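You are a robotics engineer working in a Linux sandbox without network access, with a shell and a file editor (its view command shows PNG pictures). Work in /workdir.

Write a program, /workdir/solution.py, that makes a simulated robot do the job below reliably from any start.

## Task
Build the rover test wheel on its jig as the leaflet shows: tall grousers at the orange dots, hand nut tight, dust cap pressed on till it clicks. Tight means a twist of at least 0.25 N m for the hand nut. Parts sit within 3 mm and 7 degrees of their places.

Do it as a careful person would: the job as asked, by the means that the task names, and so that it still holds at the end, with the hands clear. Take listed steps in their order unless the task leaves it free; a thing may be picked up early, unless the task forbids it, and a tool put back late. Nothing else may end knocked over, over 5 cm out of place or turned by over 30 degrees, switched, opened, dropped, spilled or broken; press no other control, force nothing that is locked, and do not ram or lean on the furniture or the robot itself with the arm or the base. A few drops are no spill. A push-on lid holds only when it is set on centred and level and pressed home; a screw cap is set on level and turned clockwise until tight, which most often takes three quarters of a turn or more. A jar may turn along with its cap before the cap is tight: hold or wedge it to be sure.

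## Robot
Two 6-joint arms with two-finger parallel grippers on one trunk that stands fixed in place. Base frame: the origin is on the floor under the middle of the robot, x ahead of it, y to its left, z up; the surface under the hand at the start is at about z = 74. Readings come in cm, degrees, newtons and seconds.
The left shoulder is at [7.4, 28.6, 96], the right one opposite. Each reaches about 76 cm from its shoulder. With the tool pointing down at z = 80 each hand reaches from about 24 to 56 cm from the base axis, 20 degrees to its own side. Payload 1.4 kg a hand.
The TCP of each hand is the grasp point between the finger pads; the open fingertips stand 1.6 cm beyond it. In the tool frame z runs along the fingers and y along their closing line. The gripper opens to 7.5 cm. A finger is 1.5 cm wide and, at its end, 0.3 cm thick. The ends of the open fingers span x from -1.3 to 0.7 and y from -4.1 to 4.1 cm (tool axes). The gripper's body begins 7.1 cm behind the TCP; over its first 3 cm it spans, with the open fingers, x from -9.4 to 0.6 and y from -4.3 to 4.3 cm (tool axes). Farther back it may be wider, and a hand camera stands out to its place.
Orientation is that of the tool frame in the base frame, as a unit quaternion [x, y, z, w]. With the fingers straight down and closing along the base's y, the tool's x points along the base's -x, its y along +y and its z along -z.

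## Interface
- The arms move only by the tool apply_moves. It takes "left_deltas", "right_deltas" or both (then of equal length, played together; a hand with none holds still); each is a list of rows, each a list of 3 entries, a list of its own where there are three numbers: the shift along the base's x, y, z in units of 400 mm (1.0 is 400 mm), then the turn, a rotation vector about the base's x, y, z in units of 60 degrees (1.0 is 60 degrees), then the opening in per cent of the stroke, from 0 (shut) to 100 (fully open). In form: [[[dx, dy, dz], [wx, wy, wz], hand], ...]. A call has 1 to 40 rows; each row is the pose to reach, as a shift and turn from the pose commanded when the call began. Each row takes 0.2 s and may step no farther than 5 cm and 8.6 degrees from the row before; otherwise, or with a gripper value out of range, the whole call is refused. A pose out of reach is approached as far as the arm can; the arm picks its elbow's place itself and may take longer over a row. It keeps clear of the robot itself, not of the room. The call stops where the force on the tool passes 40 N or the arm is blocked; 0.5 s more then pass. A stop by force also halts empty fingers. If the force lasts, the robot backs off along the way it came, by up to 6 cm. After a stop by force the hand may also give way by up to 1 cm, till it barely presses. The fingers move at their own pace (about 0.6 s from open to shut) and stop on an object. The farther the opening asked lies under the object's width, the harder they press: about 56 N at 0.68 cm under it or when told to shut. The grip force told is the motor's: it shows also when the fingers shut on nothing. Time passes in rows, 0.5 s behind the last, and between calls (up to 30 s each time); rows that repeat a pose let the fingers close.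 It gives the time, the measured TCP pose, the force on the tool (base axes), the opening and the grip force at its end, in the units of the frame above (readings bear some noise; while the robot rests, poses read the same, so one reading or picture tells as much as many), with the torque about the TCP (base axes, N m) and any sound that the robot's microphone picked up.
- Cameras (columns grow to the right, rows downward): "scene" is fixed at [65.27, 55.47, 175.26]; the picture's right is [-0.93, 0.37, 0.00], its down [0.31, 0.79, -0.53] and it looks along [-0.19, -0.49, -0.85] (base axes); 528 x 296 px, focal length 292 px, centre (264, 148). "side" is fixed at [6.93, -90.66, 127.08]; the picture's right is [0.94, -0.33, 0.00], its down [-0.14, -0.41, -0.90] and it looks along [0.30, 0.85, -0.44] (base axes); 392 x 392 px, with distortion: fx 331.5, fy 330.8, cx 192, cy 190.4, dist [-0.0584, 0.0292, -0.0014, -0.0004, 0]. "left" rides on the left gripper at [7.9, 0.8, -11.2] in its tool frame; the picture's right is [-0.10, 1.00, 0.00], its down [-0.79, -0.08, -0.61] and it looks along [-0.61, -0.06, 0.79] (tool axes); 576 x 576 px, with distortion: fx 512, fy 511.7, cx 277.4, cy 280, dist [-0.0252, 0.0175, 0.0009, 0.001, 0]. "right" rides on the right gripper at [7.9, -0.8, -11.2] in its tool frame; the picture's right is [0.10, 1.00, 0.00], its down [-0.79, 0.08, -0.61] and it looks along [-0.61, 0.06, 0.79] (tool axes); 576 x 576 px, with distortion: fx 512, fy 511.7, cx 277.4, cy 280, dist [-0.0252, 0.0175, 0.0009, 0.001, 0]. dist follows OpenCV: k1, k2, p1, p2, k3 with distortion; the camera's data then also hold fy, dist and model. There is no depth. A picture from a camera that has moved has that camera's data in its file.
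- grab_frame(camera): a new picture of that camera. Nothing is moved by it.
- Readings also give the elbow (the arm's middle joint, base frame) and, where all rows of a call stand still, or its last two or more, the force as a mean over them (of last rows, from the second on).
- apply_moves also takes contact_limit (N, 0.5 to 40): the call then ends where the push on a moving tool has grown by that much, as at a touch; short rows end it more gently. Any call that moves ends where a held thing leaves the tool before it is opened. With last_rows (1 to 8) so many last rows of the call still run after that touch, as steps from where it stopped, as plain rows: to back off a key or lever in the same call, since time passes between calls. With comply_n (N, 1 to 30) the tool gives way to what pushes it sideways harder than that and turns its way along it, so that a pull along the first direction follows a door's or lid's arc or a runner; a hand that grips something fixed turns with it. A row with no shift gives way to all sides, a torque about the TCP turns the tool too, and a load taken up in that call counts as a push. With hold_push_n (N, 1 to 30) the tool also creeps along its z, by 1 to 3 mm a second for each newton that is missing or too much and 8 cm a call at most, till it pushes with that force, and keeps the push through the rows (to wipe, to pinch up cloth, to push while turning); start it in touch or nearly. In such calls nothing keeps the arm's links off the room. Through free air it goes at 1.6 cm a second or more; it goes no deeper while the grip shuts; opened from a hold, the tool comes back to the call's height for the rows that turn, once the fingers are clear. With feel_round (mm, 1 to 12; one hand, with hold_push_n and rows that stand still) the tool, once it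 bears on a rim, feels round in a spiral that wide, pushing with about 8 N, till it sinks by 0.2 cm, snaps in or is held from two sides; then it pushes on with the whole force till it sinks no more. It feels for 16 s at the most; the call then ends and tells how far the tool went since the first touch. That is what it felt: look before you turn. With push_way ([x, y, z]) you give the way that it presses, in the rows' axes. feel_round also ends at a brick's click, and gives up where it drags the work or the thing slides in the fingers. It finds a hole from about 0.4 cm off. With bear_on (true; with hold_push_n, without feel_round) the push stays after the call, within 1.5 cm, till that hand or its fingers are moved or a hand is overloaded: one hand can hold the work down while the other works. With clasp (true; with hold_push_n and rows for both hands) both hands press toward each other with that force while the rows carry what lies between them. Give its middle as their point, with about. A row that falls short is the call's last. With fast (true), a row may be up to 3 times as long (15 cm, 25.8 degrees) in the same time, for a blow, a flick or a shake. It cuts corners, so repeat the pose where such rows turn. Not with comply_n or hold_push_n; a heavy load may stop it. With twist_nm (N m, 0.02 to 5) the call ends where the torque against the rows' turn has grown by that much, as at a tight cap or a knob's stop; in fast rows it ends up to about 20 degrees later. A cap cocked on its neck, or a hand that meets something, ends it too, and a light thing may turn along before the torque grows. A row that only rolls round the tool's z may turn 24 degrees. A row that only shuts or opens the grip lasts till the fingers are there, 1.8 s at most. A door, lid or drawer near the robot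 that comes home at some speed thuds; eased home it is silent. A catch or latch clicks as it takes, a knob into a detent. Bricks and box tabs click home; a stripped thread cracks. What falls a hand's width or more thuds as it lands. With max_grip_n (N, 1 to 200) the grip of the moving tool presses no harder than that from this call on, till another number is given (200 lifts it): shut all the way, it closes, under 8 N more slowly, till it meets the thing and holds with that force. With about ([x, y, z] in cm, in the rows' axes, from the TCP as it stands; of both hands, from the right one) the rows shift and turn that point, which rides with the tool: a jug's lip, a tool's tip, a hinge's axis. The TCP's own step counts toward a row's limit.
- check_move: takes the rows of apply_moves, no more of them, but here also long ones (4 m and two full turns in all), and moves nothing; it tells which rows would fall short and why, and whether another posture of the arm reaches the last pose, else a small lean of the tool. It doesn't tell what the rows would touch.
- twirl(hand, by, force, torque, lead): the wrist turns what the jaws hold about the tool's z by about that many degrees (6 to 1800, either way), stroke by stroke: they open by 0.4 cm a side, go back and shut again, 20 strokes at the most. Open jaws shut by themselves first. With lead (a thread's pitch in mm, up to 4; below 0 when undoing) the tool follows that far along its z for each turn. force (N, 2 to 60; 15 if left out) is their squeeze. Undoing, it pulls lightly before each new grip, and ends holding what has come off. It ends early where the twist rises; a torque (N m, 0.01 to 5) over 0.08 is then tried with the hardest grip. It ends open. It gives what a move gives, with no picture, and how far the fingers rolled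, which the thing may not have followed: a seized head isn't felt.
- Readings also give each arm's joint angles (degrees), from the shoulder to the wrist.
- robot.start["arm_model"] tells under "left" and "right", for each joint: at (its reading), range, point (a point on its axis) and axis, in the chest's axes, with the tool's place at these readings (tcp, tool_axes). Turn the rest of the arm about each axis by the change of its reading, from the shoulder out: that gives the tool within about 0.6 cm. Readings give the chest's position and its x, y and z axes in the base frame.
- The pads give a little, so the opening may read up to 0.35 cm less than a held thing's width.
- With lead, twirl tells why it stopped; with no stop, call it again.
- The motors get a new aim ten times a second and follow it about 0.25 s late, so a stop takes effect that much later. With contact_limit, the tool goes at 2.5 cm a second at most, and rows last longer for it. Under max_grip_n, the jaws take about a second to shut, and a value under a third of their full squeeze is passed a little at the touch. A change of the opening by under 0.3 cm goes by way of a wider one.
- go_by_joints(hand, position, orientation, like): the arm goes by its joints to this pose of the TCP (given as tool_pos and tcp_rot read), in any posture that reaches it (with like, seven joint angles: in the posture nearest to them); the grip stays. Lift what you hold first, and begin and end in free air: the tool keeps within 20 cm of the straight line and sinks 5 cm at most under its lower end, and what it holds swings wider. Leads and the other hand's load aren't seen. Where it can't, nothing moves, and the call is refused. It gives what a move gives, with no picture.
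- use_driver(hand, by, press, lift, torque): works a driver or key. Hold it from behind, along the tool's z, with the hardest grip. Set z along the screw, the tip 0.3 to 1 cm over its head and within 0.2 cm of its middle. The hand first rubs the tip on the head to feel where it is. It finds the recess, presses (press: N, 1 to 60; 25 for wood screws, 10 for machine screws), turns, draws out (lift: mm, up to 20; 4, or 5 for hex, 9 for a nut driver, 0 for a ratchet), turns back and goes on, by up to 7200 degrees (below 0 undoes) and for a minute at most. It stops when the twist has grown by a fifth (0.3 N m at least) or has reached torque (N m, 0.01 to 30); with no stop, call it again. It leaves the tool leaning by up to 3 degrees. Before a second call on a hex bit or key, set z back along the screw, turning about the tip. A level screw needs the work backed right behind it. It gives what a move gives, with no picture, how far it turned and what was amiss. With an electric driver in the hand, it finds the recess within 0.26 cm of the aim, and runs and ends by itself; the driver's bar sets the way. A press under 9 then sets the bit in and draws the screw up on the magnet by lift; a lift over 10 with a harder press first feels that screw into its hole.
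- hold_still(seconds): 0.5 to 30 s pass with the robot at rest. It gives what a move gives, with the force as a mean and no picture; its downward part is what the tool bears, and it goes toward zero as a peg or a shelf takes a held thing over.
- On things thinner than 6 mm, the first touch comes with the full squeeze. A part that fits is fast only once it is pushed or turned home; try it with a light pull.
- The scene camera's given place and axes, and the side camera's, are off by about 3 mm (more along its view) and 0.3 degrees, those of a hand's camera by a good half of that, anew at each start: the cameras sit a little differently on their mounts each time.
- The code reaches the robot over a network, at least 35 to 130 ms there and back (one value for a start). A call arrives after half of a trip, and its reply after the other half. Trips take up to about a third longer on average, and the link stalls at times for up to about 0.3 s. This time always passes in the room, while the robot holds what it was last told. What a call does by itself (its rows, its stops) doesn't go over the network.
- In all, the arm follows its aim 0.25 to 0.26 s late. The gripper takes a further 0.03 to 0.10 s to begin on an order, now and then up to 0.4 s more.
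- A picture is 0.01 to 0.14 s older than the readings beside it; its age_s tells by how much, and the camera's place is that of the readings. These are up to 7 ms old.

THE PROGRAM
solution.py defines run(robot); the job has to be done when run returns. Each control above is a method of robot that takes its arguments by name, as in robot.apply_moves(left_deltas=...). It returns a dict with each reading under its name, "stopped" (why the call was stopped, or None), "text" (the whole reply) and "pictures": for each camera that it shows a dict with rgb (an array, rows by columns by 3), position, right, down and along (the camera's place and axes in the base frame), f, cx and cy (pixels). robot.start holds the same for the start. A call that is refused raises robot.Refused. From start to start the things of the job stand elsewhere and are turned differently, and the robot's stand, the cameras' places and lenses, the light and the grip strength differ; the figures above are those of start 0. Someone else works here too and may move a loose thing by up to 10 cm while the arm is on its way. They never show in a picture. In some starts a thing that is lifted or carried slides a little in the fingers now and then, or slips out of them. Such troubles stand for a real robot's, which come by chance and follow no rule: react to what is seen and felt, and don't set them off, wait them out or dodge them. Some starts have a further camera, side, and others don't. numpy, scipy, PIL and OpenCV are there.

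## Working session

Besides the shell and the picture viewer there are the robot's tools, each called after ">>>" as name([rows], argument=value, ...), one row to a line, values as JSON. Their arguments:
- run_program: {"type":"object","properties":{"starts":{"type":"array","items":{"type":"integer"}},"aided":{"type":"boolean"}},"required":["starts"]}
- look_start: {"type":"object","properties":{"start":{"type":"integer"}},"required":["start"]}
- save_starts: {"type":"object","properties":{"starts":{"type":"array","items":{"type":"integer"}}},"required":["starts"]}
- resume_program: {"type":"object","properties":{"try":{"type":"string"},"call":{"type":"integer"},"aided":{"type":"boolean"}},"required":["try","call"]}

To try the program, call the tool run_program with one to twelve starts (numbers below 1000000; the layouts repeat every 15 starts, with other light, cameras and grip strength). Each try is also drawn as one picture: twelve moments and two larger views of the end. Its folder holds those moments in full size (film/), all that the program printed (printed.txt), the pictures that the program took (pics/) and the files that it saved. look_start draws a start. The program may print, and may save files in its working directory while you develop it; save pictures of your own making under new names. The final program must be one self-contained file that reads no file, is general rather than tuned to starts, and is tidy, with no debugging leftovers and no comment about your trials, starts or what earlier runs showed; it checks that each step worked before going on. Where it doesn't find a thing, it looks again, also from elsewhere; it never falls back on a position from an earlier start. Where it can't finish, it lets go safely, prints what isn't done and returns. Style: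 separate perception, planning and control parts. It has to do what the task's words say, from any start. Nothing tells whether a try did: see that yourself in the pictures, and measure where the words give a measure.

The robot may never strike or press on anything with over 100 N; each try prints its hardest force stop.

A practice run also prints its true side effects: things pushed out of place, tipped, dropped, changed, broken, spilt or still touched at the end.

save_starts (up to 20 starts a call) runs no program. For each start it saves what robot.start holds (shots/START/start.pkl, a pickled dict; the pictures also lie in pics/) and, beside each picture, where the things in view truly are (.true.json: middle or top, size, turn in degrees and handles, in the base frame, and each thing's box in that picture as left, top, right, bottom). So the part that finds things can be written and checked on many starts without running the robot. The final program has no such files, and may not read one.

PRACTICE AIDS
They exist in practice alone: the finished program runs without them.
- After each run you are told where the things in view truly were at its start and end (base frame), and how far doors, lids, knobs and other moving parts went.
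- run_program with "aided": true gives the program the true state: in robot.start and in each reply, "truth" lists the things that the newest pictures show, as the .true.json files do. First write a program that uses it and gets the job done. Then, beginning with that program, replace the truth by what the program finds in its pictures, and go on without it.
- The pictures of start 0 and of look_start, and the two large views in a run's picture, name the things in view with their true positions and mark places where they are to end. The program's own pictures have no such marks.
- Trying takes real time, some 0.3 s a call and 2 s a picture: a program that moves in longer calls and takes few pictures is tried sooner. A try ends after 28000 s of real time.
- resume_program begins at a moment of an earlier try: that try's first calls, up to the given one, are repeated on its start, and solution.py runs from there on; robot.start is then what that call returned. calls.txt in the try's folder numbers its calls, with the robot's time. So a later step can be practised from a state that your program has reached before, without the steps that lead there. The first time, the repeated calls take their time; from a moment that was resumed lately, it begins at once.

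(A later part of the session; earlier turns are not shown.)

```bash
cd /workdir && cat src/e_bench.py
```

```text
# ======================================================================================
# Perception: where the hands truly are
# ======================================================================================

class Calibration:
    """A Kalman filter over the errors of both arms' readings and over the jig's place.

    An arm's error is made of joint offsets, the joints' sag under weight, the way the hand is
    mounted, and a drift that holds only near the posture in which it was seen.
    """

    OFFSET, SAG, MOUNT, DRIFT = (np.arange(6) + 6 * k for k in range(4))
    FIRST = {"left": 0, "right": 24}
    JIG = np.arange(48, 51)
    DRIFT_SIGMA, DRIFT_RANGE = np.array([0.16, 0.1, 0.12, 0.2, 0.2, 0.2]), 25.0

    def __init__(self, readings, jig_pose):
        self.chains = {side: Kinematics(side, readings) for side in SIDES}
        self.seen_at = {side: np.zeros(6) for side in SIDES}
        arm = np.r_[np.full(6, 1.6), 0.01, 0.1, 0.1, 0.4, 0.4, 0.4, [0.15] * 3, [0.5] * 3, self.DRIFT_SIGMA]
        self.covariance = np.diag(np.r_[arm, arm, 1.0, 1.0, 8.0] ** 2)
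        self.state = np.zeros(51)
        for first in self.FIRST.values():
            self.state[first + self.SAG] = 0, 0.05, 0.05, 0.5, 0.5, 0.5
        self.state[self.JIG] = *jig_pose[:2, 3], yaw_of(jig_pose)

    @property
    def jig_pose(self):
        x, y, yaw = self.state[self.JIG]
        return shift(x, y, MAT_Z) @ turn(Z, yaw)

    def memory(self, side, joints):
        return np.exp(-norm(joints - self.seen_at[side], axis=-1, keepdims=True) / self.DRIFT_RANGE)

    def joint_errors(self, side, joints, load):
        state = self.state[self.FIRST[side]:]
        return (state[self.OFFSET] + state[self.SAG] * self.chains[side].gravity(joints, load)
                + state[self.DRIFT] * self.memory(side, joints))

    def mount(self, side):
        return nudge(self.state[self.FIRST[side] + self.MOUNT])

    def tool(self, side, joints, load=0.0):
        """The true tool pose at these joint readings."""
        return self.chains[side].forward(joints + self.joint_errors(side, joints, load)) @ self.mount(side)

    def joints(self, side, tool, load=0.0):
        """The joint readings at which the tool is truly at this pose."""
        true = self.chains[side].inverse(tool @ inv(self.mount(side)))
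        return true - self.joint_errors(side, true - self.joint_errors(side, true, load), load)

    def move_on(self, side, joints):
        """Lets the drift fade on the way to a new posture."""
        drift, keep = self.FIRST[side] + self.DRIFT, 0.95 * self.memory(side, joints)[0]
        self.state[drift] *= keep
        self.covariance[drift] *= keep
        self.covariance[:, drift] *= keep
        self.covariance[drift, drift] += (1 - keep ** 2) * self.DRIFT_SIGMA ** 2
        self.seen_at[side] = joints

    def sensitivity(self, view, pose, on_jig):
        """How a part at this pose seems to move in the view with each entry of the state."""
        chain = self.chains[view.side]
        jacobian = chain.jacobian(view.joints)
        tool = np.hstack([jacobian, jacobian * chain.gravity(view.joints, view.load), np.eye(6), jacobian])
        rows = np.zeros((6, len(self.state)))
        rows[:, self.FIRST[view.side] + np.arange(24)] = -adjoint(inv(pose) @ view.tool) @ tool
        if on_jig:
            rows[:, self.JIG] = adjoint(inv(pose) @ shift(*self.jig_pose[:3, 3]))[:, [0, 1, 5]]
        return rows

    def spread(self, view, pose, on_jig=False):
        rows = self.sensitivity(view, pose, on_jig)
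        return rows @ self.covariance @ rows.T

    def place(self, view):
        """Gives a hand camera's view its true pose."""
        view.set_tool(self.tool(view.side, view.joints, view.load))

    def learn(self, view, fit, expected, slack, on_jig):
        """Takes in the fit of a part that lies at the expected pose, give or take the slack."""
        relative, seat = inv(view.pose) @ fit.pose, inv(self.jig_pose) @ expected
        rows = self.sensitivity(view, expected, on_jig)
        noise = inv(fit.information + np.eye(6) * 1e-4) + np.diag([0.02] * 3 + [0.04] * 3) ** 2 + slack
        gain = self.covariance @ rows.T @ inv(rows @ self.covariance @ rows.T + noise)
        before = self.state.copy()
        for _ in range(3):
            expected = self.jig_pose @ seat if on_jig else expected
            surprise = offset(inv(expected) @ view.pose @ relative) + rows @ (self.state - before)
            self.state = before + gain @ surprise
            self.place(view)
        self.covariance -= gain @ rows @ self.covariance
        fit.pose = view.pose @ relative


class HandView(View):
    """A picture from a hand's camera, with the fingers in it."""

    def __init__(self, picture, side, joints, camera, opening, load):
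        super().__init__(picture)
        self.side, self.joints, self.camera, self.opening, self.load = side, joints, camera, opening, load
        self.last_row = int(0.74 * self.size[1])
        self.set_tool(self.pose @ inv(camera))

    def set_tool(self, tool):
        self.tool, self.pose = tool, tool @ self.camera
        self.hand = [Thing(shape, tool @ shift(y=sign * self.opening / 2)) for sign, shape in FINGERS.items()]


def camera_on_hand(view):
    """The camera's true pose in the tool frame, from the open fingertips in its picture; or None."""
    view.hand = []
    fit = Fit(view, FINGERTIPS, view.tool, spread_of([0.2] * 3 + [0.1] * 3), radii=(12, 8, 5, 3, 2, 2))
    view.set_tool(view.tool)
    return inv(fit.pose) @ view.pose if fit.support > 0.65 else None


# ======================================================================================
# Perception: the bench
# ======================================================================================

def fixture(name, solid):
    return Thing(Shape(name, [solid]), np.eye(4))


def slab(name, rectangle, low, high):
    return fixture(name, Convex([(x, y, z) for x, y in cv2.boxPoints(rectangle) for z in (low, high)]))


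class Bench:
    """All that is known to stand before the robot."""

    HOLDER_HEIGHT = 2.0

    def __init__(self, jig_pose):
        self.jig = Thing(JIG, jig_pose, seat=np.eye(4))
        self.mounted, self.loose, self.holders = [], [], []
        x, y = jig_pose[:2, 3]
        self.chart = Chart((x - 32, x + 17), (y - 58, y + 58))
        self.set_mat(((x - 5, y), (34, 92), 0))

    def set_mat(self, rectangle):
        self.mat = slab("mat", rectangle, TABLE_Z - 5, MAT_Z)
        far = self.mat.shape.high[X]
        backdrop = Convex([(far + x, y, z) for x, z in ((1, 70), (1, 83), (18, 102), (60, 102), (60, 70))
                           for y in (-80, 80)])
        self.floors = [self.mat, fixture("table", box((10, 130), (-90, 90), (60, TABLE_Z)))]
        self.furniture = [fixture("leaflet and tray", backdrop),
                          fixture("robot's platform", box((-10, 16.2), (-43.3, 43.3), (79.8, 86.2))),
                          fixture("robot's mast", box((-9, -1), (-4, 4), (86, 180)))]

    @property
    def wheel(self):
        return [self.jig, *self.mounted]

    @property
    def things(self):
        return self.wheel + self.loose

    def obstacles(self):
        return self.things + self.holders + self.furniture

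    def find(self, shape, among=None):
        return [thing for thing in (self.loose if among is None else among) if thing.shape is shape]

    def off_mat(self, points):
        """How far points lie beyond the mat's edge; below zero for those over the mat."""
        planes = self.mat.shape.solids[0].planes
        planes = planes[np.abs(planes[:, Z]) < 0.5]
        return (np.asarray(points)[..., :2] @ planes[:, :2].T + planes[:, 3]).max(-1)

    def floors_near(self, point):
        beyond = self.off_mat(point)
        return [z for z, possible in ((MAT_Z, beyond < 3), (TABLE_Z, beyond > -3)) if possible]

    def can_rest(self, thing, floor):
        if floor == MAT_Z:
            return self.off_mat(thing.middle) < 0.7
        return -0.7 < self.off_mat(transform(thing.pose, thing.shape.corners)).min() < 12

    def zone(self, view):
        """The pixels in which loose parts are looked for."""
        mask = np.zeros(view.image.shape[:2], np.uint8)
        near = (self.off_mat(self.chart.points) < 8) & (self.chart.points[..., X] < self.mat.shape.high[X])
        for z in (TABLE_Z, MAT_Z + 3):
            pixels = self.chart.pixels(view, z)[near]
            mask[tuple(pixels[view.contains(pixels)].astype(int).T[::-1])] = 1
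        return cv2.dilate(mask, np.ones((15, 15), np.uint8)) > 0

    def green_cells(self, views, things):
        """The chart's cells where some view shows the mat, and those that some view shows at all."""
        green = seen = np.zeros(self.chart.points.shape[:2], bool)
        for view in views:
            pixels = self.chart.pixels(view, MAT_Z)
            shows = view.sample(~view.blocked(things), pixels) > 0.99
            colour = cv2.GaussianBlur(view.feature("green"), (0, 0), 1.2)
            green, seen = green | shows & (view.sample(colour, pixels) > 6.0), seen | shows
        return green, seen

    def patches(self, cells, least):
        """The rectangles round the connected patches of cells, the largest patch first."""
        cells = cv2.morphologyEx(np.uint8(cells), cv2.MORPH_OPEN, np.ones((3, 3), np.uint8))
        count, labels, stats, _ = cv2.connectedComponentsWithStats(cells)
        areas = stats[:, cv2.CC_STAT_AREA] * self.chart.step ** 2
        return [cv2.minAreaRect(np.float32(self.chart.points[labels == k]))
                for k in sorted(range(1, count), key=lambda k: -areas[k]) if areas[k] > least]

    def map_mat(self, views):
        for rectangle in self.patches(self.green_cells(views, [])[0], 1200)[:1]:
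            self.set_mat(rectangle)

    def map_holders(self, views):
        """Takes all else that covers the mat for low fixtures."""
        green, seen = self.green_cells(views, self.things)
        cells = seen & ~green & (self.off_mat(self.chart.points) < -1.0)
        for thing in self.things:
            if not thing.shape.period == 360:
                cells &= norm(self.chart.points - thing.middle[:2], axis=2) > thing.shape.high[X] + 0.7
        self.holders = [slab("holder", (centre, np.add(size, 0.5), angle), MAT_Z, MAT_Z + self.HOLDER_HEIGHT)
                        for centre, size, angle in self.patches(cells, 1.5)]


class Eyes:
    """Keeps the calibration and the bench up to date from pictures."""

    COLOURED = {"orange": (TALL,), "blue": (SHORT,), "yellow": (SPACER, CAP), "red": (NUT,)}
    # How far a part on the jig may lie from its seat: across, up, tilt and yaw.
    PLAY = {JIG: (0.01, 0.01, 0.01, 0.01), DRUM: (0.05, 0.08, 0.4, 2.0), COVER: (0.05, 0.08, 0.4, 2.0)}

    def __init__(self, calibration, bench):
        self.calibration, self.bench = calibration, bench

    def reseat(self):
        for thing in self.bench.wheel:
            thing.pose = self.calibration.jig_pose @ thing.seat

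    def radii(self, view, shape, pose, spread):
        """Search radii, in pixels, that fall from what the spread allows to the finest."""
        sigma = math.sqrt(np.trace(spread[:3, :3]) + np.trace(spread[3:, 3:]) * (shape.radius * RAD) ** 2)
        first = np.clip(1.5 * sigma * view.focal[0] / distance(pose, view.pose), 5, 20)
        return (*np.geomspace(first, 2, 3 + int(first / 5)), 2)

    def fit(self, view, shape, guess, slack, others=(), on_jig=False):
        spread = slack + self.calibration.spread(view, guess, on_jig)
        return Fit(view, shape, guess, spread, others, self.radii(view, shape, guess, spread))

    def sight_jig(self, view):
        """Finds the bare jig, however far off the readings are, and learns from it."""
        jig, slack = self.bench.jig, spread_of([0.01] * 6)
        x, y = jig.pose[:2, 3]
        spread = self.calibration.spread(view, jig.pose, True)
        guesses = [jig.pose]
        if np.trace(spread[:3, :3]) > 0.5 ** 2:
            places = guess_flat(view, JIG, Chart((x - 16, x + 16), (y - 16, y + 16)), MAT_Z, count=1)
            yaws = np.arange(0, 72, 12) if spread[5, 5] > 5 ** 2 else [yaw_of(jig.pose)]
            guesses += [pose @ turn(Z, wrap(yaw, 72)) for _, pose in places for yaw in yaws]
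        fits = [Fit(view, JIG, guess, spread, radii=(14, 10, 7, 5, 3, 2, 2)) for guess in guesses]
        best = max(fits, key=lambda fit: fit.count)
        if best.support < 0.55 or best.seen < 0.35:
            return False
        if spread[5, 5] > 5 ** 2:
            self.calibration.state[Calibration.JIG[2]] = yaw_of(best.pose)
        self.calibration.learn(view, best, self.calibration.jig_pose, slack, True)
        self.reseat()
        return True

    def sight_wheel(self, view, held=()):
        """Fits the topmost large part on the jig and learns from it. Gives the part, or None."""
        self.reseat()
        thing = [thing for thing in self.bench.wheel if thing.shape in self.PLAY][-1]
        slack = level_spread(thing.shape, thing.pose, *self.PLAY[thing.shape])
        others = [other for other in self.bench.things if other is not thing] + list(held)
        fit = self.fit(view, thing.shape, thing.pose, slack, others, True)
        if fit.support < 0.4 or fit.count < 50:
            return None
        self.calibration.learn(view, fit, thing.pose, slack, True)
        self.reseat()
        thing.pose = fit.pose
        return thing

    def spot_flat(self, view, shape, chart=None):
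        """The best fit of a loose drum, cover or washer in the view, or None."""
        floor = MAT_Z + WASHER_POST * (shape is WASHER)
        others = [thing for thing in self.bench.things if thing.shape is not shape or thing.seat is not None]
        fits = [self.fit(view, shape, pose, level_spread(shape, pose, 0.4, 0.05, 0.1, 4.0), others)
                for _, pose in guess_flat(view, shape, chart or self.bench.chart, floor, others)
                if self.bench.off_mat(pose[:3, 3]) < 2]
        fits = [fit for fit in fits if fit.seen > 0.3 and fit.support > (0.7 if shape is WASHER else 0.45)]
        return max(fits, key=lambda fit: fit.support * math.sqrt(fit.seen), default=None)

    def learn_level(self, view, fit):
        """Learns from a large part that lies flat on the mat."""
        expected = shift(*fit.pose[:2, 3], MAT_Z) @ turn(Z, yaw_of(fit.pose))
        self.calibration.learn(view, fit, expected, level_spread(fit.shape, expected, 5, 0.03, 0.05, 20), False)

    def field(self, view, colour, held=()):
        others = self.bench.wheel + self.bench.find(DRUM) + list(held)
        others += [thing for thing in self.bench.loose if thing.shape.colour not in (colour, None)]
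        field = colour_field(view, colour, others)
        return np.where(view.coloured(colour) & ~view.blocked(self.bench.wheel + self.bench.find(DRUM) + list(held)),
                        1, field).astype(np.float32)

    def explain(self, view, shapes, field, blob, others):
        """The part that explains a coloured blob best, with a quality from 0 to 1; or None."""
        rows, columns = np.nonzero(blob)
        point = view.point_at(np.array([columns.mean(), rows.mean()]), MAT_Z + 1.5)
        options = []
        for floor in self.bench.floors_near(point):
            for guess in guess_coloured(view, shapes, field, blob, floor):
                slack = level_spread(guess.shape, guess.pose, 0.3, 0.05, 0.3, 10.0)
                spread = slack + self.calibration.spread(view, guess.pose)
                fit = Fit(view, guess.shape, guess.pose, spread, others, (6, 4, 2.5, 2))
                thing = Thing(guess.shape, fit.pose)
                hits, misses = agreement(view, field, thing)
                if fit.support > 0.6 and hits > 0.5 and misses < 0.3 * hits and self.bench.can_rest(thing, floor):
                    options.append((fit.count * fit.support / (1 + fit.error), fit.support * fit.seen, thing))
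        return max(options, key=lambda option: option[0])[1:] if options else None

    def spot_coloured(self, view, colour, field, held=()):
        """The loose parts of a colour that the view shows, each with the quality of its fit."""
        field, found = field.copy(), []
        count, labels = cv2.connectedComponents(np.uint8(field > 0))
        for label in np.unique(labels[self.bench.zone(view) & (labels > 0)]):
            blob, others = labels == label, list(held)
            while 120 < blob.sum() < 40000:
                best = self.explain(view, self.COLOURED[colour], field, blob, others)
                if best is None:
                    break
                found.append(best)
                others.append(best[1])
                covered = view.covered(others[-1:], 2)
                field[covered] = 0
                rest = cv2.morphologyEx(np.uint8(blob & ~covered), cv2.MORPH_OPEN, np.ones((5, 5), np.uint8)) > 0
                blob = rest if rest.sum() < 0.9 * blob.sum() else rest & False
        return found

    def take_stock(self, views, wanted):
        """Finds the wanted loose parts, given as a count for each shape, in views of the whole bench."""
        bench = self.bench
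        bench.loose = []
        bench.map_mat(views)
        for shape in (DRUM, COVER, WASHER):
            fits = [(self.spot_flat(view, shape), view) for view in views if wanted[shape]]
            fits = [(fit, view) for fit, view in fits if fit]
            if fits:
                fit, view = max(fits, key=lambda pair: pair[0].support * math.sqrt(pair[0].seen))
                bench.loose.append(Thing(shape, fit.pose))
        for colour, shapes in self.COLOURED.items():
            if not any(wanted[shape] for shape in shapes):
                continue
            fields = [self.field(view, colour) for view in views]
            options = []
            for view, field in zip(views, fields):
                for quality, thing in self.spot_coloured(view, colour, field):
                    votes = np.sum([agreement(v, f, thing) for v, f in zip(views, fields)], axis=0)
                    options.append((quality + (votes[0] - 2 * votes[1]) / (votes.sum() + 0.5), thing))
            for score, thing in sorted(options, key=lambda option: -option[0]):
                alone = all(norm(thing.middle - other.middle) > 2.2 for other in bench.loose if other.shape.colour)
                if score > 0.6 and alone and len(bench.find(thing.shape)) < wanted[thing.shape]:
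                    bench.loose.append(thing)
        bench.map_holders(views)

    def refresh(self, view, held=()):
        """Brings the coloured loose parts up to date with a view. Gives those that it shows."""
        bench, shown = self.bench, []
        for colour, shapes in self.COLOURED.items():
            known = [thing for thing in bench.loose if thing.shape in shapes]
            if not known:
                continue
            field = self.field(view, colour, held)
            found = [thing for quality, thing in self.spot_coloured(view, colour, field, held) if quality > 0.5]
            for thing in known:
                twins = [new for new in found if new.shape is thing.shape and norm(new.middle - thing.middle) < 2]
                hits, misses = agreement(view, field, thing)
                if twins:
                    thing.pose = twins[0].pose
                    found.remove(twins[0])
                    shown.append(thing)
                elif misses > 0.25 and misses > 4 * hits:
                    bench.loose.remove(thing)
            bench.loose += found
            shown += found
        return shown

    def sight_loose(self, view, thing):
        """Brings a loose part, and those around it, up to date. Tells whether the view shows it."""
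        shown = self.refresh(view)
        if thing.shape.colour:
            return thing in shown
        x, y = thing.middle[:2]
        fit = self.spot_flat(view, thing.shape, Chart((x - 24, x + 24), (y - 24, y + 24)))
        if fit:
            if thing.shape is not WASHER:
                self.learn_level(view, fit)
            thing.pose = max(fit.pose @ thing.shape.symmetries, key=lambda pose: np.trace(inv(thing.pose) @ pose))
        return fit is not None

    def sight_held(self, view, held):
        """Measures where a part, given in the tool frame, sits in the fingers. Tells whether it could."""
        pinch = shift(*PAD)
        slack = spread_of((0.25, 0.1, 0.25, 1.0, 3.0, 2.0), inv(held.pose) @ pinch)

        def attempt(slide):
            guess = view.tool @ pinch @ slide @ inv(pinch) @ held.pose
            return Fit(view, held.shape, guess, slack, self.bench.wheel, (12, 8, 5, 3, 2, 2))

        best = attempt(np.eye(4))
        if best.support < 0.8:
            down = -view.tool[2, :3]
            slides = [shift(*(down * drop)) @ turn(Y, swing) for drop in (0, 0.6) for swing in (-20, -10, 0, 10, 20)]
            best = max([best, *map(attempt, slides)], key=lambda fit: fit.count * fit.support)
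        if best.support < 0.45 or best.count < 20:
            return None
        held.pose = inv(view.tool) @ best.pose
        return best

    def sight_seated(self, view, shape, pose, highest):
        """Fits a part that should lie at the pose or up to so much above it; gives the fit or None."""
        slack = level_spread(shape, pose, 0.08, 0.4, 1.0, 2.0)
        fits = [self.fit(view, shape, shift(z=lift) @ pose, slack, self.bench.things, True)
                for lift in np.arange(0, highest + 0.3, 0.5)]
        best = max(fits, key=lambda fit: fit.count * fit.support ** 2)
        return best if best.support > 0.5 and best.count > 15 else None
```

```bash
cd /workdir && cat src/f_planning.py
```

```text
# ======================================================================================
# Planning: grips
# ======================================================================================

TILTS = np.arange(-60, 46, 7.5)
GROUSER_GRIP_DEPTH = 1.8


class Grip:
    """A pinch of a part: the tool's pose in the part's frame, and the part's width there."""

    def __init__(self, point, heading, tilt, width, cost=0.0, frame=np.eye(4), press=0.0):
        """The pads meet over the point, with the fingertips down at its height.

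        The hand leans by the tilt: below zero it points along the heading with its camera low.
        """
        tool = turn(Z, heading) @ turn(Y, tilt) @ DOWN
        pad, *tips = transform(tool, [PAD, (FINGER_FRONT, 0, 1.6), (FINGER[0][1], 0, 1.6)])
        lowest = min(tip[Z] for tip in tips)
        self.pose = inv(frame) @ shift(*np.subtract(point, (pad[X], pad[Y], lowest))) @ tool
        self.width, self.opening, self.press = width, max(width, HEAD_WIDTH) + 1.5, press
        self.cost = cost + abs(tilt + 20) / 80


def grips_for(shape, stance):
    """The ways to pinch a part that rests in this stance, but for those that its symmetries give."""
    length, height = shape.high[X], shape.high[Z]
    if shape is DRUM:
        return [Grip((4.7, 0, height - 1.7), heading, tilt, 1.4, cost)
                for heading, cost in ((180, 0.0), (0, 1.0)) for tilt in TILTS]
    if shape is COVER:
        return [Grip((0, 0, 0.5), heading, tilt, 4.76) for heading in range(0, 72, 18) for tilt in TILTS]
    if shape not in GROUSERS:
        return [Grip((0, 0, -0.45 if shape is WASHER else 0.2), 0, tilt, 2 * length) for tilt in TILTS]
    if stance == 0:
        z = height - GROUSER_GRIP_DEPTH
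        ways = [((0.2, 0, z), 0, HEAD_WIDTH, 0.4), ((0.2, 0, z), 180, HEAD_WIDTH, 0.2),
                ((length / 2, 0, z), 90, length, 0.0), ((length / 2, 0, z), -90, length, 0.0)]
        return [Grip(point, heading, tilt, width, cost) for point, heading, width, cost in ways for tilt in TILTS]
    grips = []
    for sign, tilt in itertools.product((1, -1), np.arange(-55, 41, 5.0)):
        along = sign * np.clip(tilt / 20, -1, 1) * 1.3
        if stance == 1:
            grips.append(Grip((along, 0, length - 1.55), 90 - 90 * sign, tilt, BLADE_WIDTH, frame=turn(Y, -90)))
        else:
            grips.append(Grip((length / 2, along, -0.15), 90 * sign, tilt, length, frame=turn(X, 90), press=0.3))
    return grips


class Place:
    """A pose where a part is taken up or let go, and how far it has to move straight up from there."""

    def __init__(self, pose, rise, cost=0.0, thing=None, seat=None):
        self.pose, self.rise, self.cost, self.thing, self.seat = pose, rise, cost, thing, seat


class Transfer:
    """One pick and place. `taken` and `put` are the tool's poses in the frames of the two places."""

    def __init__(self, cost, arm, grip, source, taken, target, put):
        self.cost, self.arm, self.grip = cost, arm, grip
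        self.source, self.taken, self.target, self.put = source, taken, target, put


# ======================================================================================
# Planning: room for the arms
# ======================================================================================

def least_distances(centres, radii, things, cap):
    """For each row of spheres, the least distance to any of the things, up to the cap."""
    flat, spans = centres.reshape(-1, 3), np.broadcast_to(radii, centres.shape[:2]).ravel()
    gaps = np.full(len(flat), float(cap))
    low = np.flatnonzero(flat[:, Z] - spans < MAT_Z + STUD_TOP + 2 + cap)
    for thing in things:
        corners = transform(thing.pose, thing.shape.corners)
        near = low if corners[:, Z].max() < MAT_Z + STUD_TOP + 2 else np.arange(len(flat))
        for axis in (Y, X, Z):
            values, reach = flat[near, axis], spans[near] + cap
            near = near[(values > corners[:, axis].min() - reach) & (values < corners[:, axis].max() + reach)]
        if len(near):
            found = thing.shape.distance(transform(inv(thing.pose), flat[near])) - spans[near]
            gaps[near] = np.minimum(gaps[near], found)
    return gaps.reshape(centres.shape[:2]).min(1)


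def ball_gaps(centres, radii, other_centres, other_radii):
    gaps = norm(centres[..., :, None, :] - other_centres[..., None, :, :], axis=-1)
    return (gaps - radii[:, None] - other_radii).min((-1, -2))


class Planner:
    """Finds poses, routes and transfers that the arms can reach with room to spare."""

    LEAST_ROOM, LEAST_SLACK, STAGING_COST = 0.3, 3.0, 2.5
    CLUTTER_TOP = MAT_Z + 5.5
    LINK_RADII = np.concatenate([spheres[:, 3] for spheres in LINK_BALLS.values()])
    # Fingertips may come down to the floor; the rest of the hand keeps well off it.
    FLOOR_GRACE = np.where(HAND_SLIDES == 0, -0.3, np.where(HAND_BALLS[:, Z] > 0.5, 0.7, 0.1))

    def __init__(self, bench, arms):
        self.bench, self.arms = bench, arms
        self.random = np.random.default_rng(0)
        self.shunned = []

    def spheres(self, arm, joints, opening):
        """The centres of the spheres of the hand and of the links."""
        frames = arm.chain.frames(joints)
        local = HAND_BALLS[:, :3] + (np.reshape(opening, (-1, 1)) * HAND_SLIDES)[..., None] * (0, 1, 0)
        links = [transform(frames[k], spheres[:, :3]) for k, spheres in LINK_BALLS.items()]
        return transform(arm.tool_at(joints), local), np.concatenate(links, 1)

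    def room(self, arm, joints, opening, ignore=(), held=None, other_arm=False, cap=1.5):
        """The least distance between the arm and all else, for each row of joints."""
        hand, links = self.spheres(arm, joints, opening)
        things = [thing for thing in self.bench.obstacles() if thing not in ignore]
        radii, body, own = HAND_BALLS[:, 3], HAND_SLIDES == 0, len(LINK_BALLS[1]) + len(LINK_BALLS[2]) - 1
        gaps = [least_distances(hand, radii + 0.3 * body, things, cap),
                least_distances(hand, radii - self.FLOOR_GRACE, self.bench.floors, cap),
                least_distances(links[:, 2:], self.LINK_RADII[2:] + 0.5, things + self.bench.floors, cap),
                ball_gaps(hand[:, body], radii[body], links[:, :own], self.LINK_RADII[:own] + 1.0)]
        if held:
            points = transform(arm.tool_at(joints) @ held.pose, np.unique(held.shape.corners.round(), axis=0))
            gaps.append(least_distances(points, 0.3, things + self.bench.floors, cap))
        if other_arm:
            other = self.other(arm)
            theirs = np.concatenate(self.spheres(other, other.joints[None], other.opening), 1)[0]
            big = np.r_[radii, self.LINK_RADII]
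            mine = np.concatenate([hand, links], 1)
            gaps.append(ball_gaps(mine[:, big > 0.6], big[big > 0.6], theirs[big > 0.6], big[big > 0.6] + 2.0))
        return np.min(gaps, axis=0)

    def other(self, arm):
        return next(other for other in self.arms if other is not arm)

    def pose_costs(self, arm, tools, opening, rises=(0.0,), ignore=(), held=None):
        """What it costs to have the tool at each pose and straight above it; inf where it cannot be."""
        shape = tools.shape[:-2]
        tools, opening = tools.reshape(-1, 4, 4), np.broadcast_to(opening, shape).ravel()
        rises = np.broadcast_to(rises, shape + np.shape(rises)[-1:]).reshape(len(tools), -1)
        live = np.flatnonzero(tools[:, 2, 2] < -0.3)
        for side, pose in self.shunned:
            if side == arm.side:
                live = live[norm((tools[live] - pose)[:, :3] * (8, 8, 8, 1), axis=(1, 2)) > 3.5]
        raised = np.repeat(tools[live, None], rises.shape[1], 1)
        raised[..., 2, 3] += rises[live]
        joints = arm.joints_for(raised)
        slack = arm.chain.slack(joints).min(1)
        live, joints, slack = (values[slack > self.LEAST_SLACK] for values in (live, joints, slack))
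        room = np.full(len(live), np.inf)
        for level in range(rises.shape[1]):
            rows = np.flatnonzero(room > self.LEAST_ROOM)
            for some in np.array_split(rows, 1 + len(rows) // 1000) if len(rows) else ():
                found = self.room(arm, joints[some, level], opening[live[some]], ignore, held)
                room[some] = np.minimum(room[some], found)
        comfort = np.maximum(12 - slack, 0) / 10 + np.abs(joints[:, 0, 4:]) @ (1 / 150, 1 / 250)
        costs = np.full(len(tools), np.inf)
        costs[live] = np.where(room > self.LEAST_ROOM, comfort + np.maximum(1.0 - room, 0), np.inf)
        return costs.reshape(shape)

    def raised(self, arm, joints, height):
        """Joints that lift the tool by about this much, letting it tilt a little."""
        weights = np.array([1, 1, 1, 0.1, 0.1, 0.1])
        jacobian = arm.chain.jacobian(joints) * weights[:, None]
        up = np.r_[arm.chain.forward(joints)[2, :3], 0, 0, 0]
        step = np.linalg.solve(jacobian.T @ jacobian + 0.004 * np.eye(6), jacobian.T @ up)
        return joints + step * height

    def route(self, arm, goal, opening, ignore=()):
        """A smooth way to the goal joints, high over the parts, and the room along it."""
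        start, shares = arm.joints, np.linspace(0, 1, 41)[:, None]
        low, high = np.minimum(arm.chain.LOW + 2, start), np.maximum(arm.chain.HIGH - 2, start)
        low[2] = min(arm.chain.STRETCHED + 12, start[2])
        lifts = sorted(itertools.product((0, 5, 11, 18, 28), repeat=2), key=lambda pair: sum(pair) + max(pair))
        detours = [(self.raised(arm, start, a), self.raised(arm, goal, b)) for a, b in lifts]
        detours += [(self.raised(arm, start, 15) + self.random.normal(0, 18, 6),
                     self.raised(arm, goal, 15) + self.random.normal(0, 18, 6)) for _ in range(60)]
        best = None
        for count, (first, second) in enumerate(detours):
            path = np.clip((1 - shares) ** 3 * start + 3 * shares * (1 - shares) * ((1 - shares) * first + shares * second)
                           + shares ** 3 * goal, low, high)
            room = self.room(arm, path, opening, ignore, arm.held, other_arm=True, cap=4.0)
            tools = arm.tool_at(path)
            points = np.vstack([[PAD], transform(arm.held.pose, arm.held.shape.corners)]) if arm.held else [PAD]
            height = transform(tools, points)[..., Z].min(1) - self.CLUTTER_TOP
            ways = [np.maximum(norm(tools[:, :3, 3] - tools[k, :3, 3], axis=1) - 1, 0) for k in (0, -1)]
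            lack = [np.minimum(2.0, np.minimum(gap[0] + 0.25 * ways[0], gap[-1] + 0.25 * ways[1])) - gap
                    for gap in (room, height)]
            lack = max(lack[0].max(), 0.5 * lack[1].max())
            if best is None or lack < best[0] - 0.05:
                best = lack, path, room
            if best[0] < 0.2 or (count >= len(lifts) and best[0] < 0.8):
                break
        _, path, room = best
        if room.min() < min(room[0], room[-1], 0.5) - 0.25:
            raise Trouble(f"the {arm.side} arm has no free way")
        return path, room

    def viewpoints(self, arm, point, away, tilt=-10.0, heading=None):
        """Tool poses from which the camera sees the point from about this far away, best first."""
        bearing = math.degrees(math.atan2(*(point - arm.chain.base[:3, 3])[1::-1]))
        heading = bearing if heading is None else heading
        tools, costs = [], []
        for swing, lean, scale in itertools.product(range(-80, 81, 20), np.arange(-45, 31, 7.5), (0.7, 0.85, 1, 1.2)):
            tool = turn(Z, bearing + swing) @ turn(Y, lean) @ DOWN
            seen = transform(tool @ arm.camera, [unit(np.array([0, -0.3, 1])) * away * scale])[0]
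            tools.append(shift(*(point - seen)) @ tool)
            costs.append(abs(lean - tilt) / 20 + abs(wrap(bearing + swing - heading)) / 50 + 4 * abs(scale - 1))
        tools = np.array(tools)
        joints = arm.joints_for(tools)
        good = np.flatnonzero((arm.chain.slack(joints) > 6) & (tools[:, 2, 3] > self.CLUTTER_TOP + 3))
        if len(good):
            good = good[self.room(arm, joints[good], STROKE, held=arm.held, cap=4.0) > 3.0]
        return tools[good[np.argsort(np.array(costs)[good])]]

    def spread_out(self, arm, tools, count):
        """So many of the poses, as unlike in their joints as can be, in a short order."""
        joints, chosen = arm.joints_for(tools), [0]
        while len(chosen) < min(count, len(tools)):
            chosen.append(int(norm(joints[:, None] - joints[chosen], axis=2).min(1).argmax()))
        order = min(itertools.permutations(chosen[1:]),
                    key=lambda rest: np.abs(np.diff(joints[[0, *rest]], axis=0)).max(1).sum())
        return tools[[0, *order]]

    def look_before(self, arm, tool, thing):
        """A pose from which the open hand sees the thing well and gets to the grasp quickly."""
        options = [(abs(back - 6) / 4 + abs(up - 1.5) / 3 + abs(lean) / 15,
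                    shift(z=up) @ tool @ turn(Y, lean) @ shift(z=-back))
                   for back in (4.5, 6, 8, 11) for up in (0, 1.5, 3, 5) for lean in (0, -10, 10, -20, 20)]
        tools = np.array([pose for _, pose in options])
        costs = np.array([cost for cost, _ in options])
        corners = transform(thing.pose, thing.shape.corners if thing.shape.radius < 5 else [thing.shape.middle])
        seen = transform(inv(tools @ arm.camera), corners)
        good = (seen[..., Y] / seen[..., Z] > -0.5).all(1) & (arm.chain.slack(arm.joints_for(tools)) > 4)
        if good.any():
            good[good] = self.room(arm, arm.joints_for(tools[good]), STROKE) > 1.2
        if good.any():
            return tools[good][costs[good].argmin()]
        views = self.viewpoints(arm, thing.middle, 24, heading=yaw_of(tool) + 180)
        if not len(views):
            raise Trouble(f"the {arm.side} hand cannot see the {thing.shape.name}")
        return views[0]

    # ----- transfers

    def free_spots(self, clear, ignore=()):
        """A few places on the mat that are this far from everything."""
        bench = self.bench
        points = bench.chart.points[::4, ::4].reshape(-1, 2)
        points = points[bench.off_mat(points) < -3.5]
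        things = [thing for thing in bench.things + bench.holders if thing not in ignore]
        posts = np.stack([np.c_[points, np.full(len(points), MAT_Z + z)] for z in (0.2, 1.5, 4.0)], 1)
        room = least_distances(posts, 0.0, things, clear + 4)
        spots = []
        for wish in ((30, 0), (37, 17), (37, -17), (40, 32), (40, -32)):
            score = np.where(room > clear, room - 0.25 * norm(points - wish, axis=1), -np.inf)
            if np.isfinite(score.max()) and all(norm(points[score.argmax()] - spot) > 4 for spot in spots):
                spots.append(points[score.argmax()])
        return spots

    def stages(self, shape, stance, ignore=()):
        """Places on the mat where a part can be set down to be taken up anew."""
        rest = shape.stances[stance]
        rest = shift(*-transform(rest, [shape.middle])[0, :2]) @ rest
        return [Place(shift(x, y, MAT_Z) @ turn(Z, yaw) @ rest, 3.0)
                for x, y in self.free_spots(shape.radius + 1.5, ignore)
                for yaw in np.arange(0, max(shape.period, 1), 20)]

    def place_costs(self, arm, shape, grips, places, ignore=()):
        """For each grip and place: the cost of the best of the part's symmetries, and the tool there."""
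        local = shape.symmetries @ np.array([grip.pose for grip in grips])[:, None]
        tools = np.array([place.pose for place in places])[:, None] @ local[:, None]
        rises = np.array([place.rise for place in places])[:, None, None] * (0, 0.4, 1)
        openings = np.array([grip.opening for grip in grips])[:, None, None]
        costs = self.pose_costs(arm, tools, openings, rises, ignore)
        return (costs.min(2) + [place.cost for place in places],
                local[np.arange(len(grips))[:, None], costs.argmin(2)])

    def transfers(self, shape, stance, sources, targets, ignore=()):
        """The cheapest transfer from each source to each target; None where there is none."""
        table = [[None] * len(targets) for _ in sources]
        for arm in self.arms if sources and targets else ():
            grips = grips_for(shape, stance)
            if sources[0].thing:
                found = [self.place_costs(arm, shape, grips, [source], [source.thing]) for source in sources]
                take, taken = (np.concatenate(part, 1) for part in zip(*found))
                usable = np.flatnonzero(np.isfinite(take).any(1))
                if not len(usable):
                    continue
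                grips, take, taken = [grips[k] for k in usable], take[usable], taken[usable]
                give, put = self.place_costs(arm, shape, grips, targets, ignore)
            else:
                give, put = self.place_costs(arm, shape, grips, targets, ignore)
                usable = np.flatnonzero(np.isfinite(give).any(1))
                if not len(usable):
                    continue
                grips, give, put = [grips[k] for k in usable], give[usable], put[usable]
                take, taken = self.place_costs(arm, shape, grips, sources, ignore)
            own = np.array([grip.cost for grip in grips])
            blind = np.array([[place.seat is not None for place in targets]]) * np.array(
                [[max(0.0, -4 * (place.pose @ put[g, t])[2, 0] * -1 - 0.5) for t, place in enumerate(targets)]
                 for g in range(len(grips))])
            totals = (take + own[:, None])[:, :, None] + (give + blind)[:, None, :]
            for s, t in zip(*np.nonzero(np.isfinite(totals.min(0)))):
                g = totals[:, s, t].argmin()
                if table[s][t] is None or totals[g, s, t] < table[s][t].cost:
                    table[s][t] = Transfer(totals[g, s, t], arm, grips[g], sources[s], taken[g, s],
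                                           targets[t], put[g, t])
        return table

    def by_stages(self, source, targets):
        """The first transfer of the cheapest way over one or two stages, and that way's cost."""
        shape, ignore = source.thing.shape, [source.thing]
        stance = shape.stance_of(source.pose)
        upright = self.stages(shape, 0, ignore)
        onward = costs_of(self.transfers(shape, 0, upright, targets, ignore), targets).min(1, initial=np.inf)
        upright, onward = [place for place, cost in zip(upright, onward) if cost < np.inf], onward[onward < np.inf]
        first = self.transfers(shape, stance, [source], upright, ignore)[0]
        totals = costs_of([first], upright)[0] + onward + self.STAGING_COST
        if totals.min(initial=np.inf) == np.inf and upright:
            between = self.stages(shape, stance, ignore)
            second = costs_of(self.transfers(shape, stance, between, upright, ignore), upright)
            first = self.transfers(shape, stance, [source], between, ignore)[0]
            totals = costs_of([first], between)[0] + (second + onward).min(1) + 2 * self.STAGING_COST
        return (first[totals.argmin()], totals.min()) if totals.min(initial=np.inf) < np.inf else (None, np.inf)

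    def next_transfer(self, shape, targets):
        """The next pick and place that brings a part of this shape toward one of the targets."""
        sources = [Place(thing.pose, 4.0, thing=thing) for thing in self.bench.find(shape)]
        upright = [source for source in sources if shape.stance_of(source.pose) == 0]
        table = self.transfers(shape, 0, upright, targets)
        costs = costs_of(table, targets)
        pairs = zip(*linear_sum_assignment(np.minimum(costs, 2 * self.STAGING_COST + 1)))
        direct = min((table[s][t] for s, t in pairs if table[s][t]), key=lambda move: move.cost, default=None)
        if direct and direct.cost < self.STAGING_COST + 1.5:
            return direct
        options = [(direct, direct.cost)] if direct else []
        for source in sorted(sources, key=lambda source: source not in upright):
            options.append(self.by_stages(source, targets))
            if options[-1][0]:
                return min(options, key=lambda option: option[1])[0]
        if not direct:
            raise Trouble(f"no grip brings a {shape.name} to its place")
        return direct


def costs_of(table, targets):
    return np.array([[move.cost if move else np.inf for move in row] for row in table]).reshape(-1 if targets else len(table), len(targets))
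```

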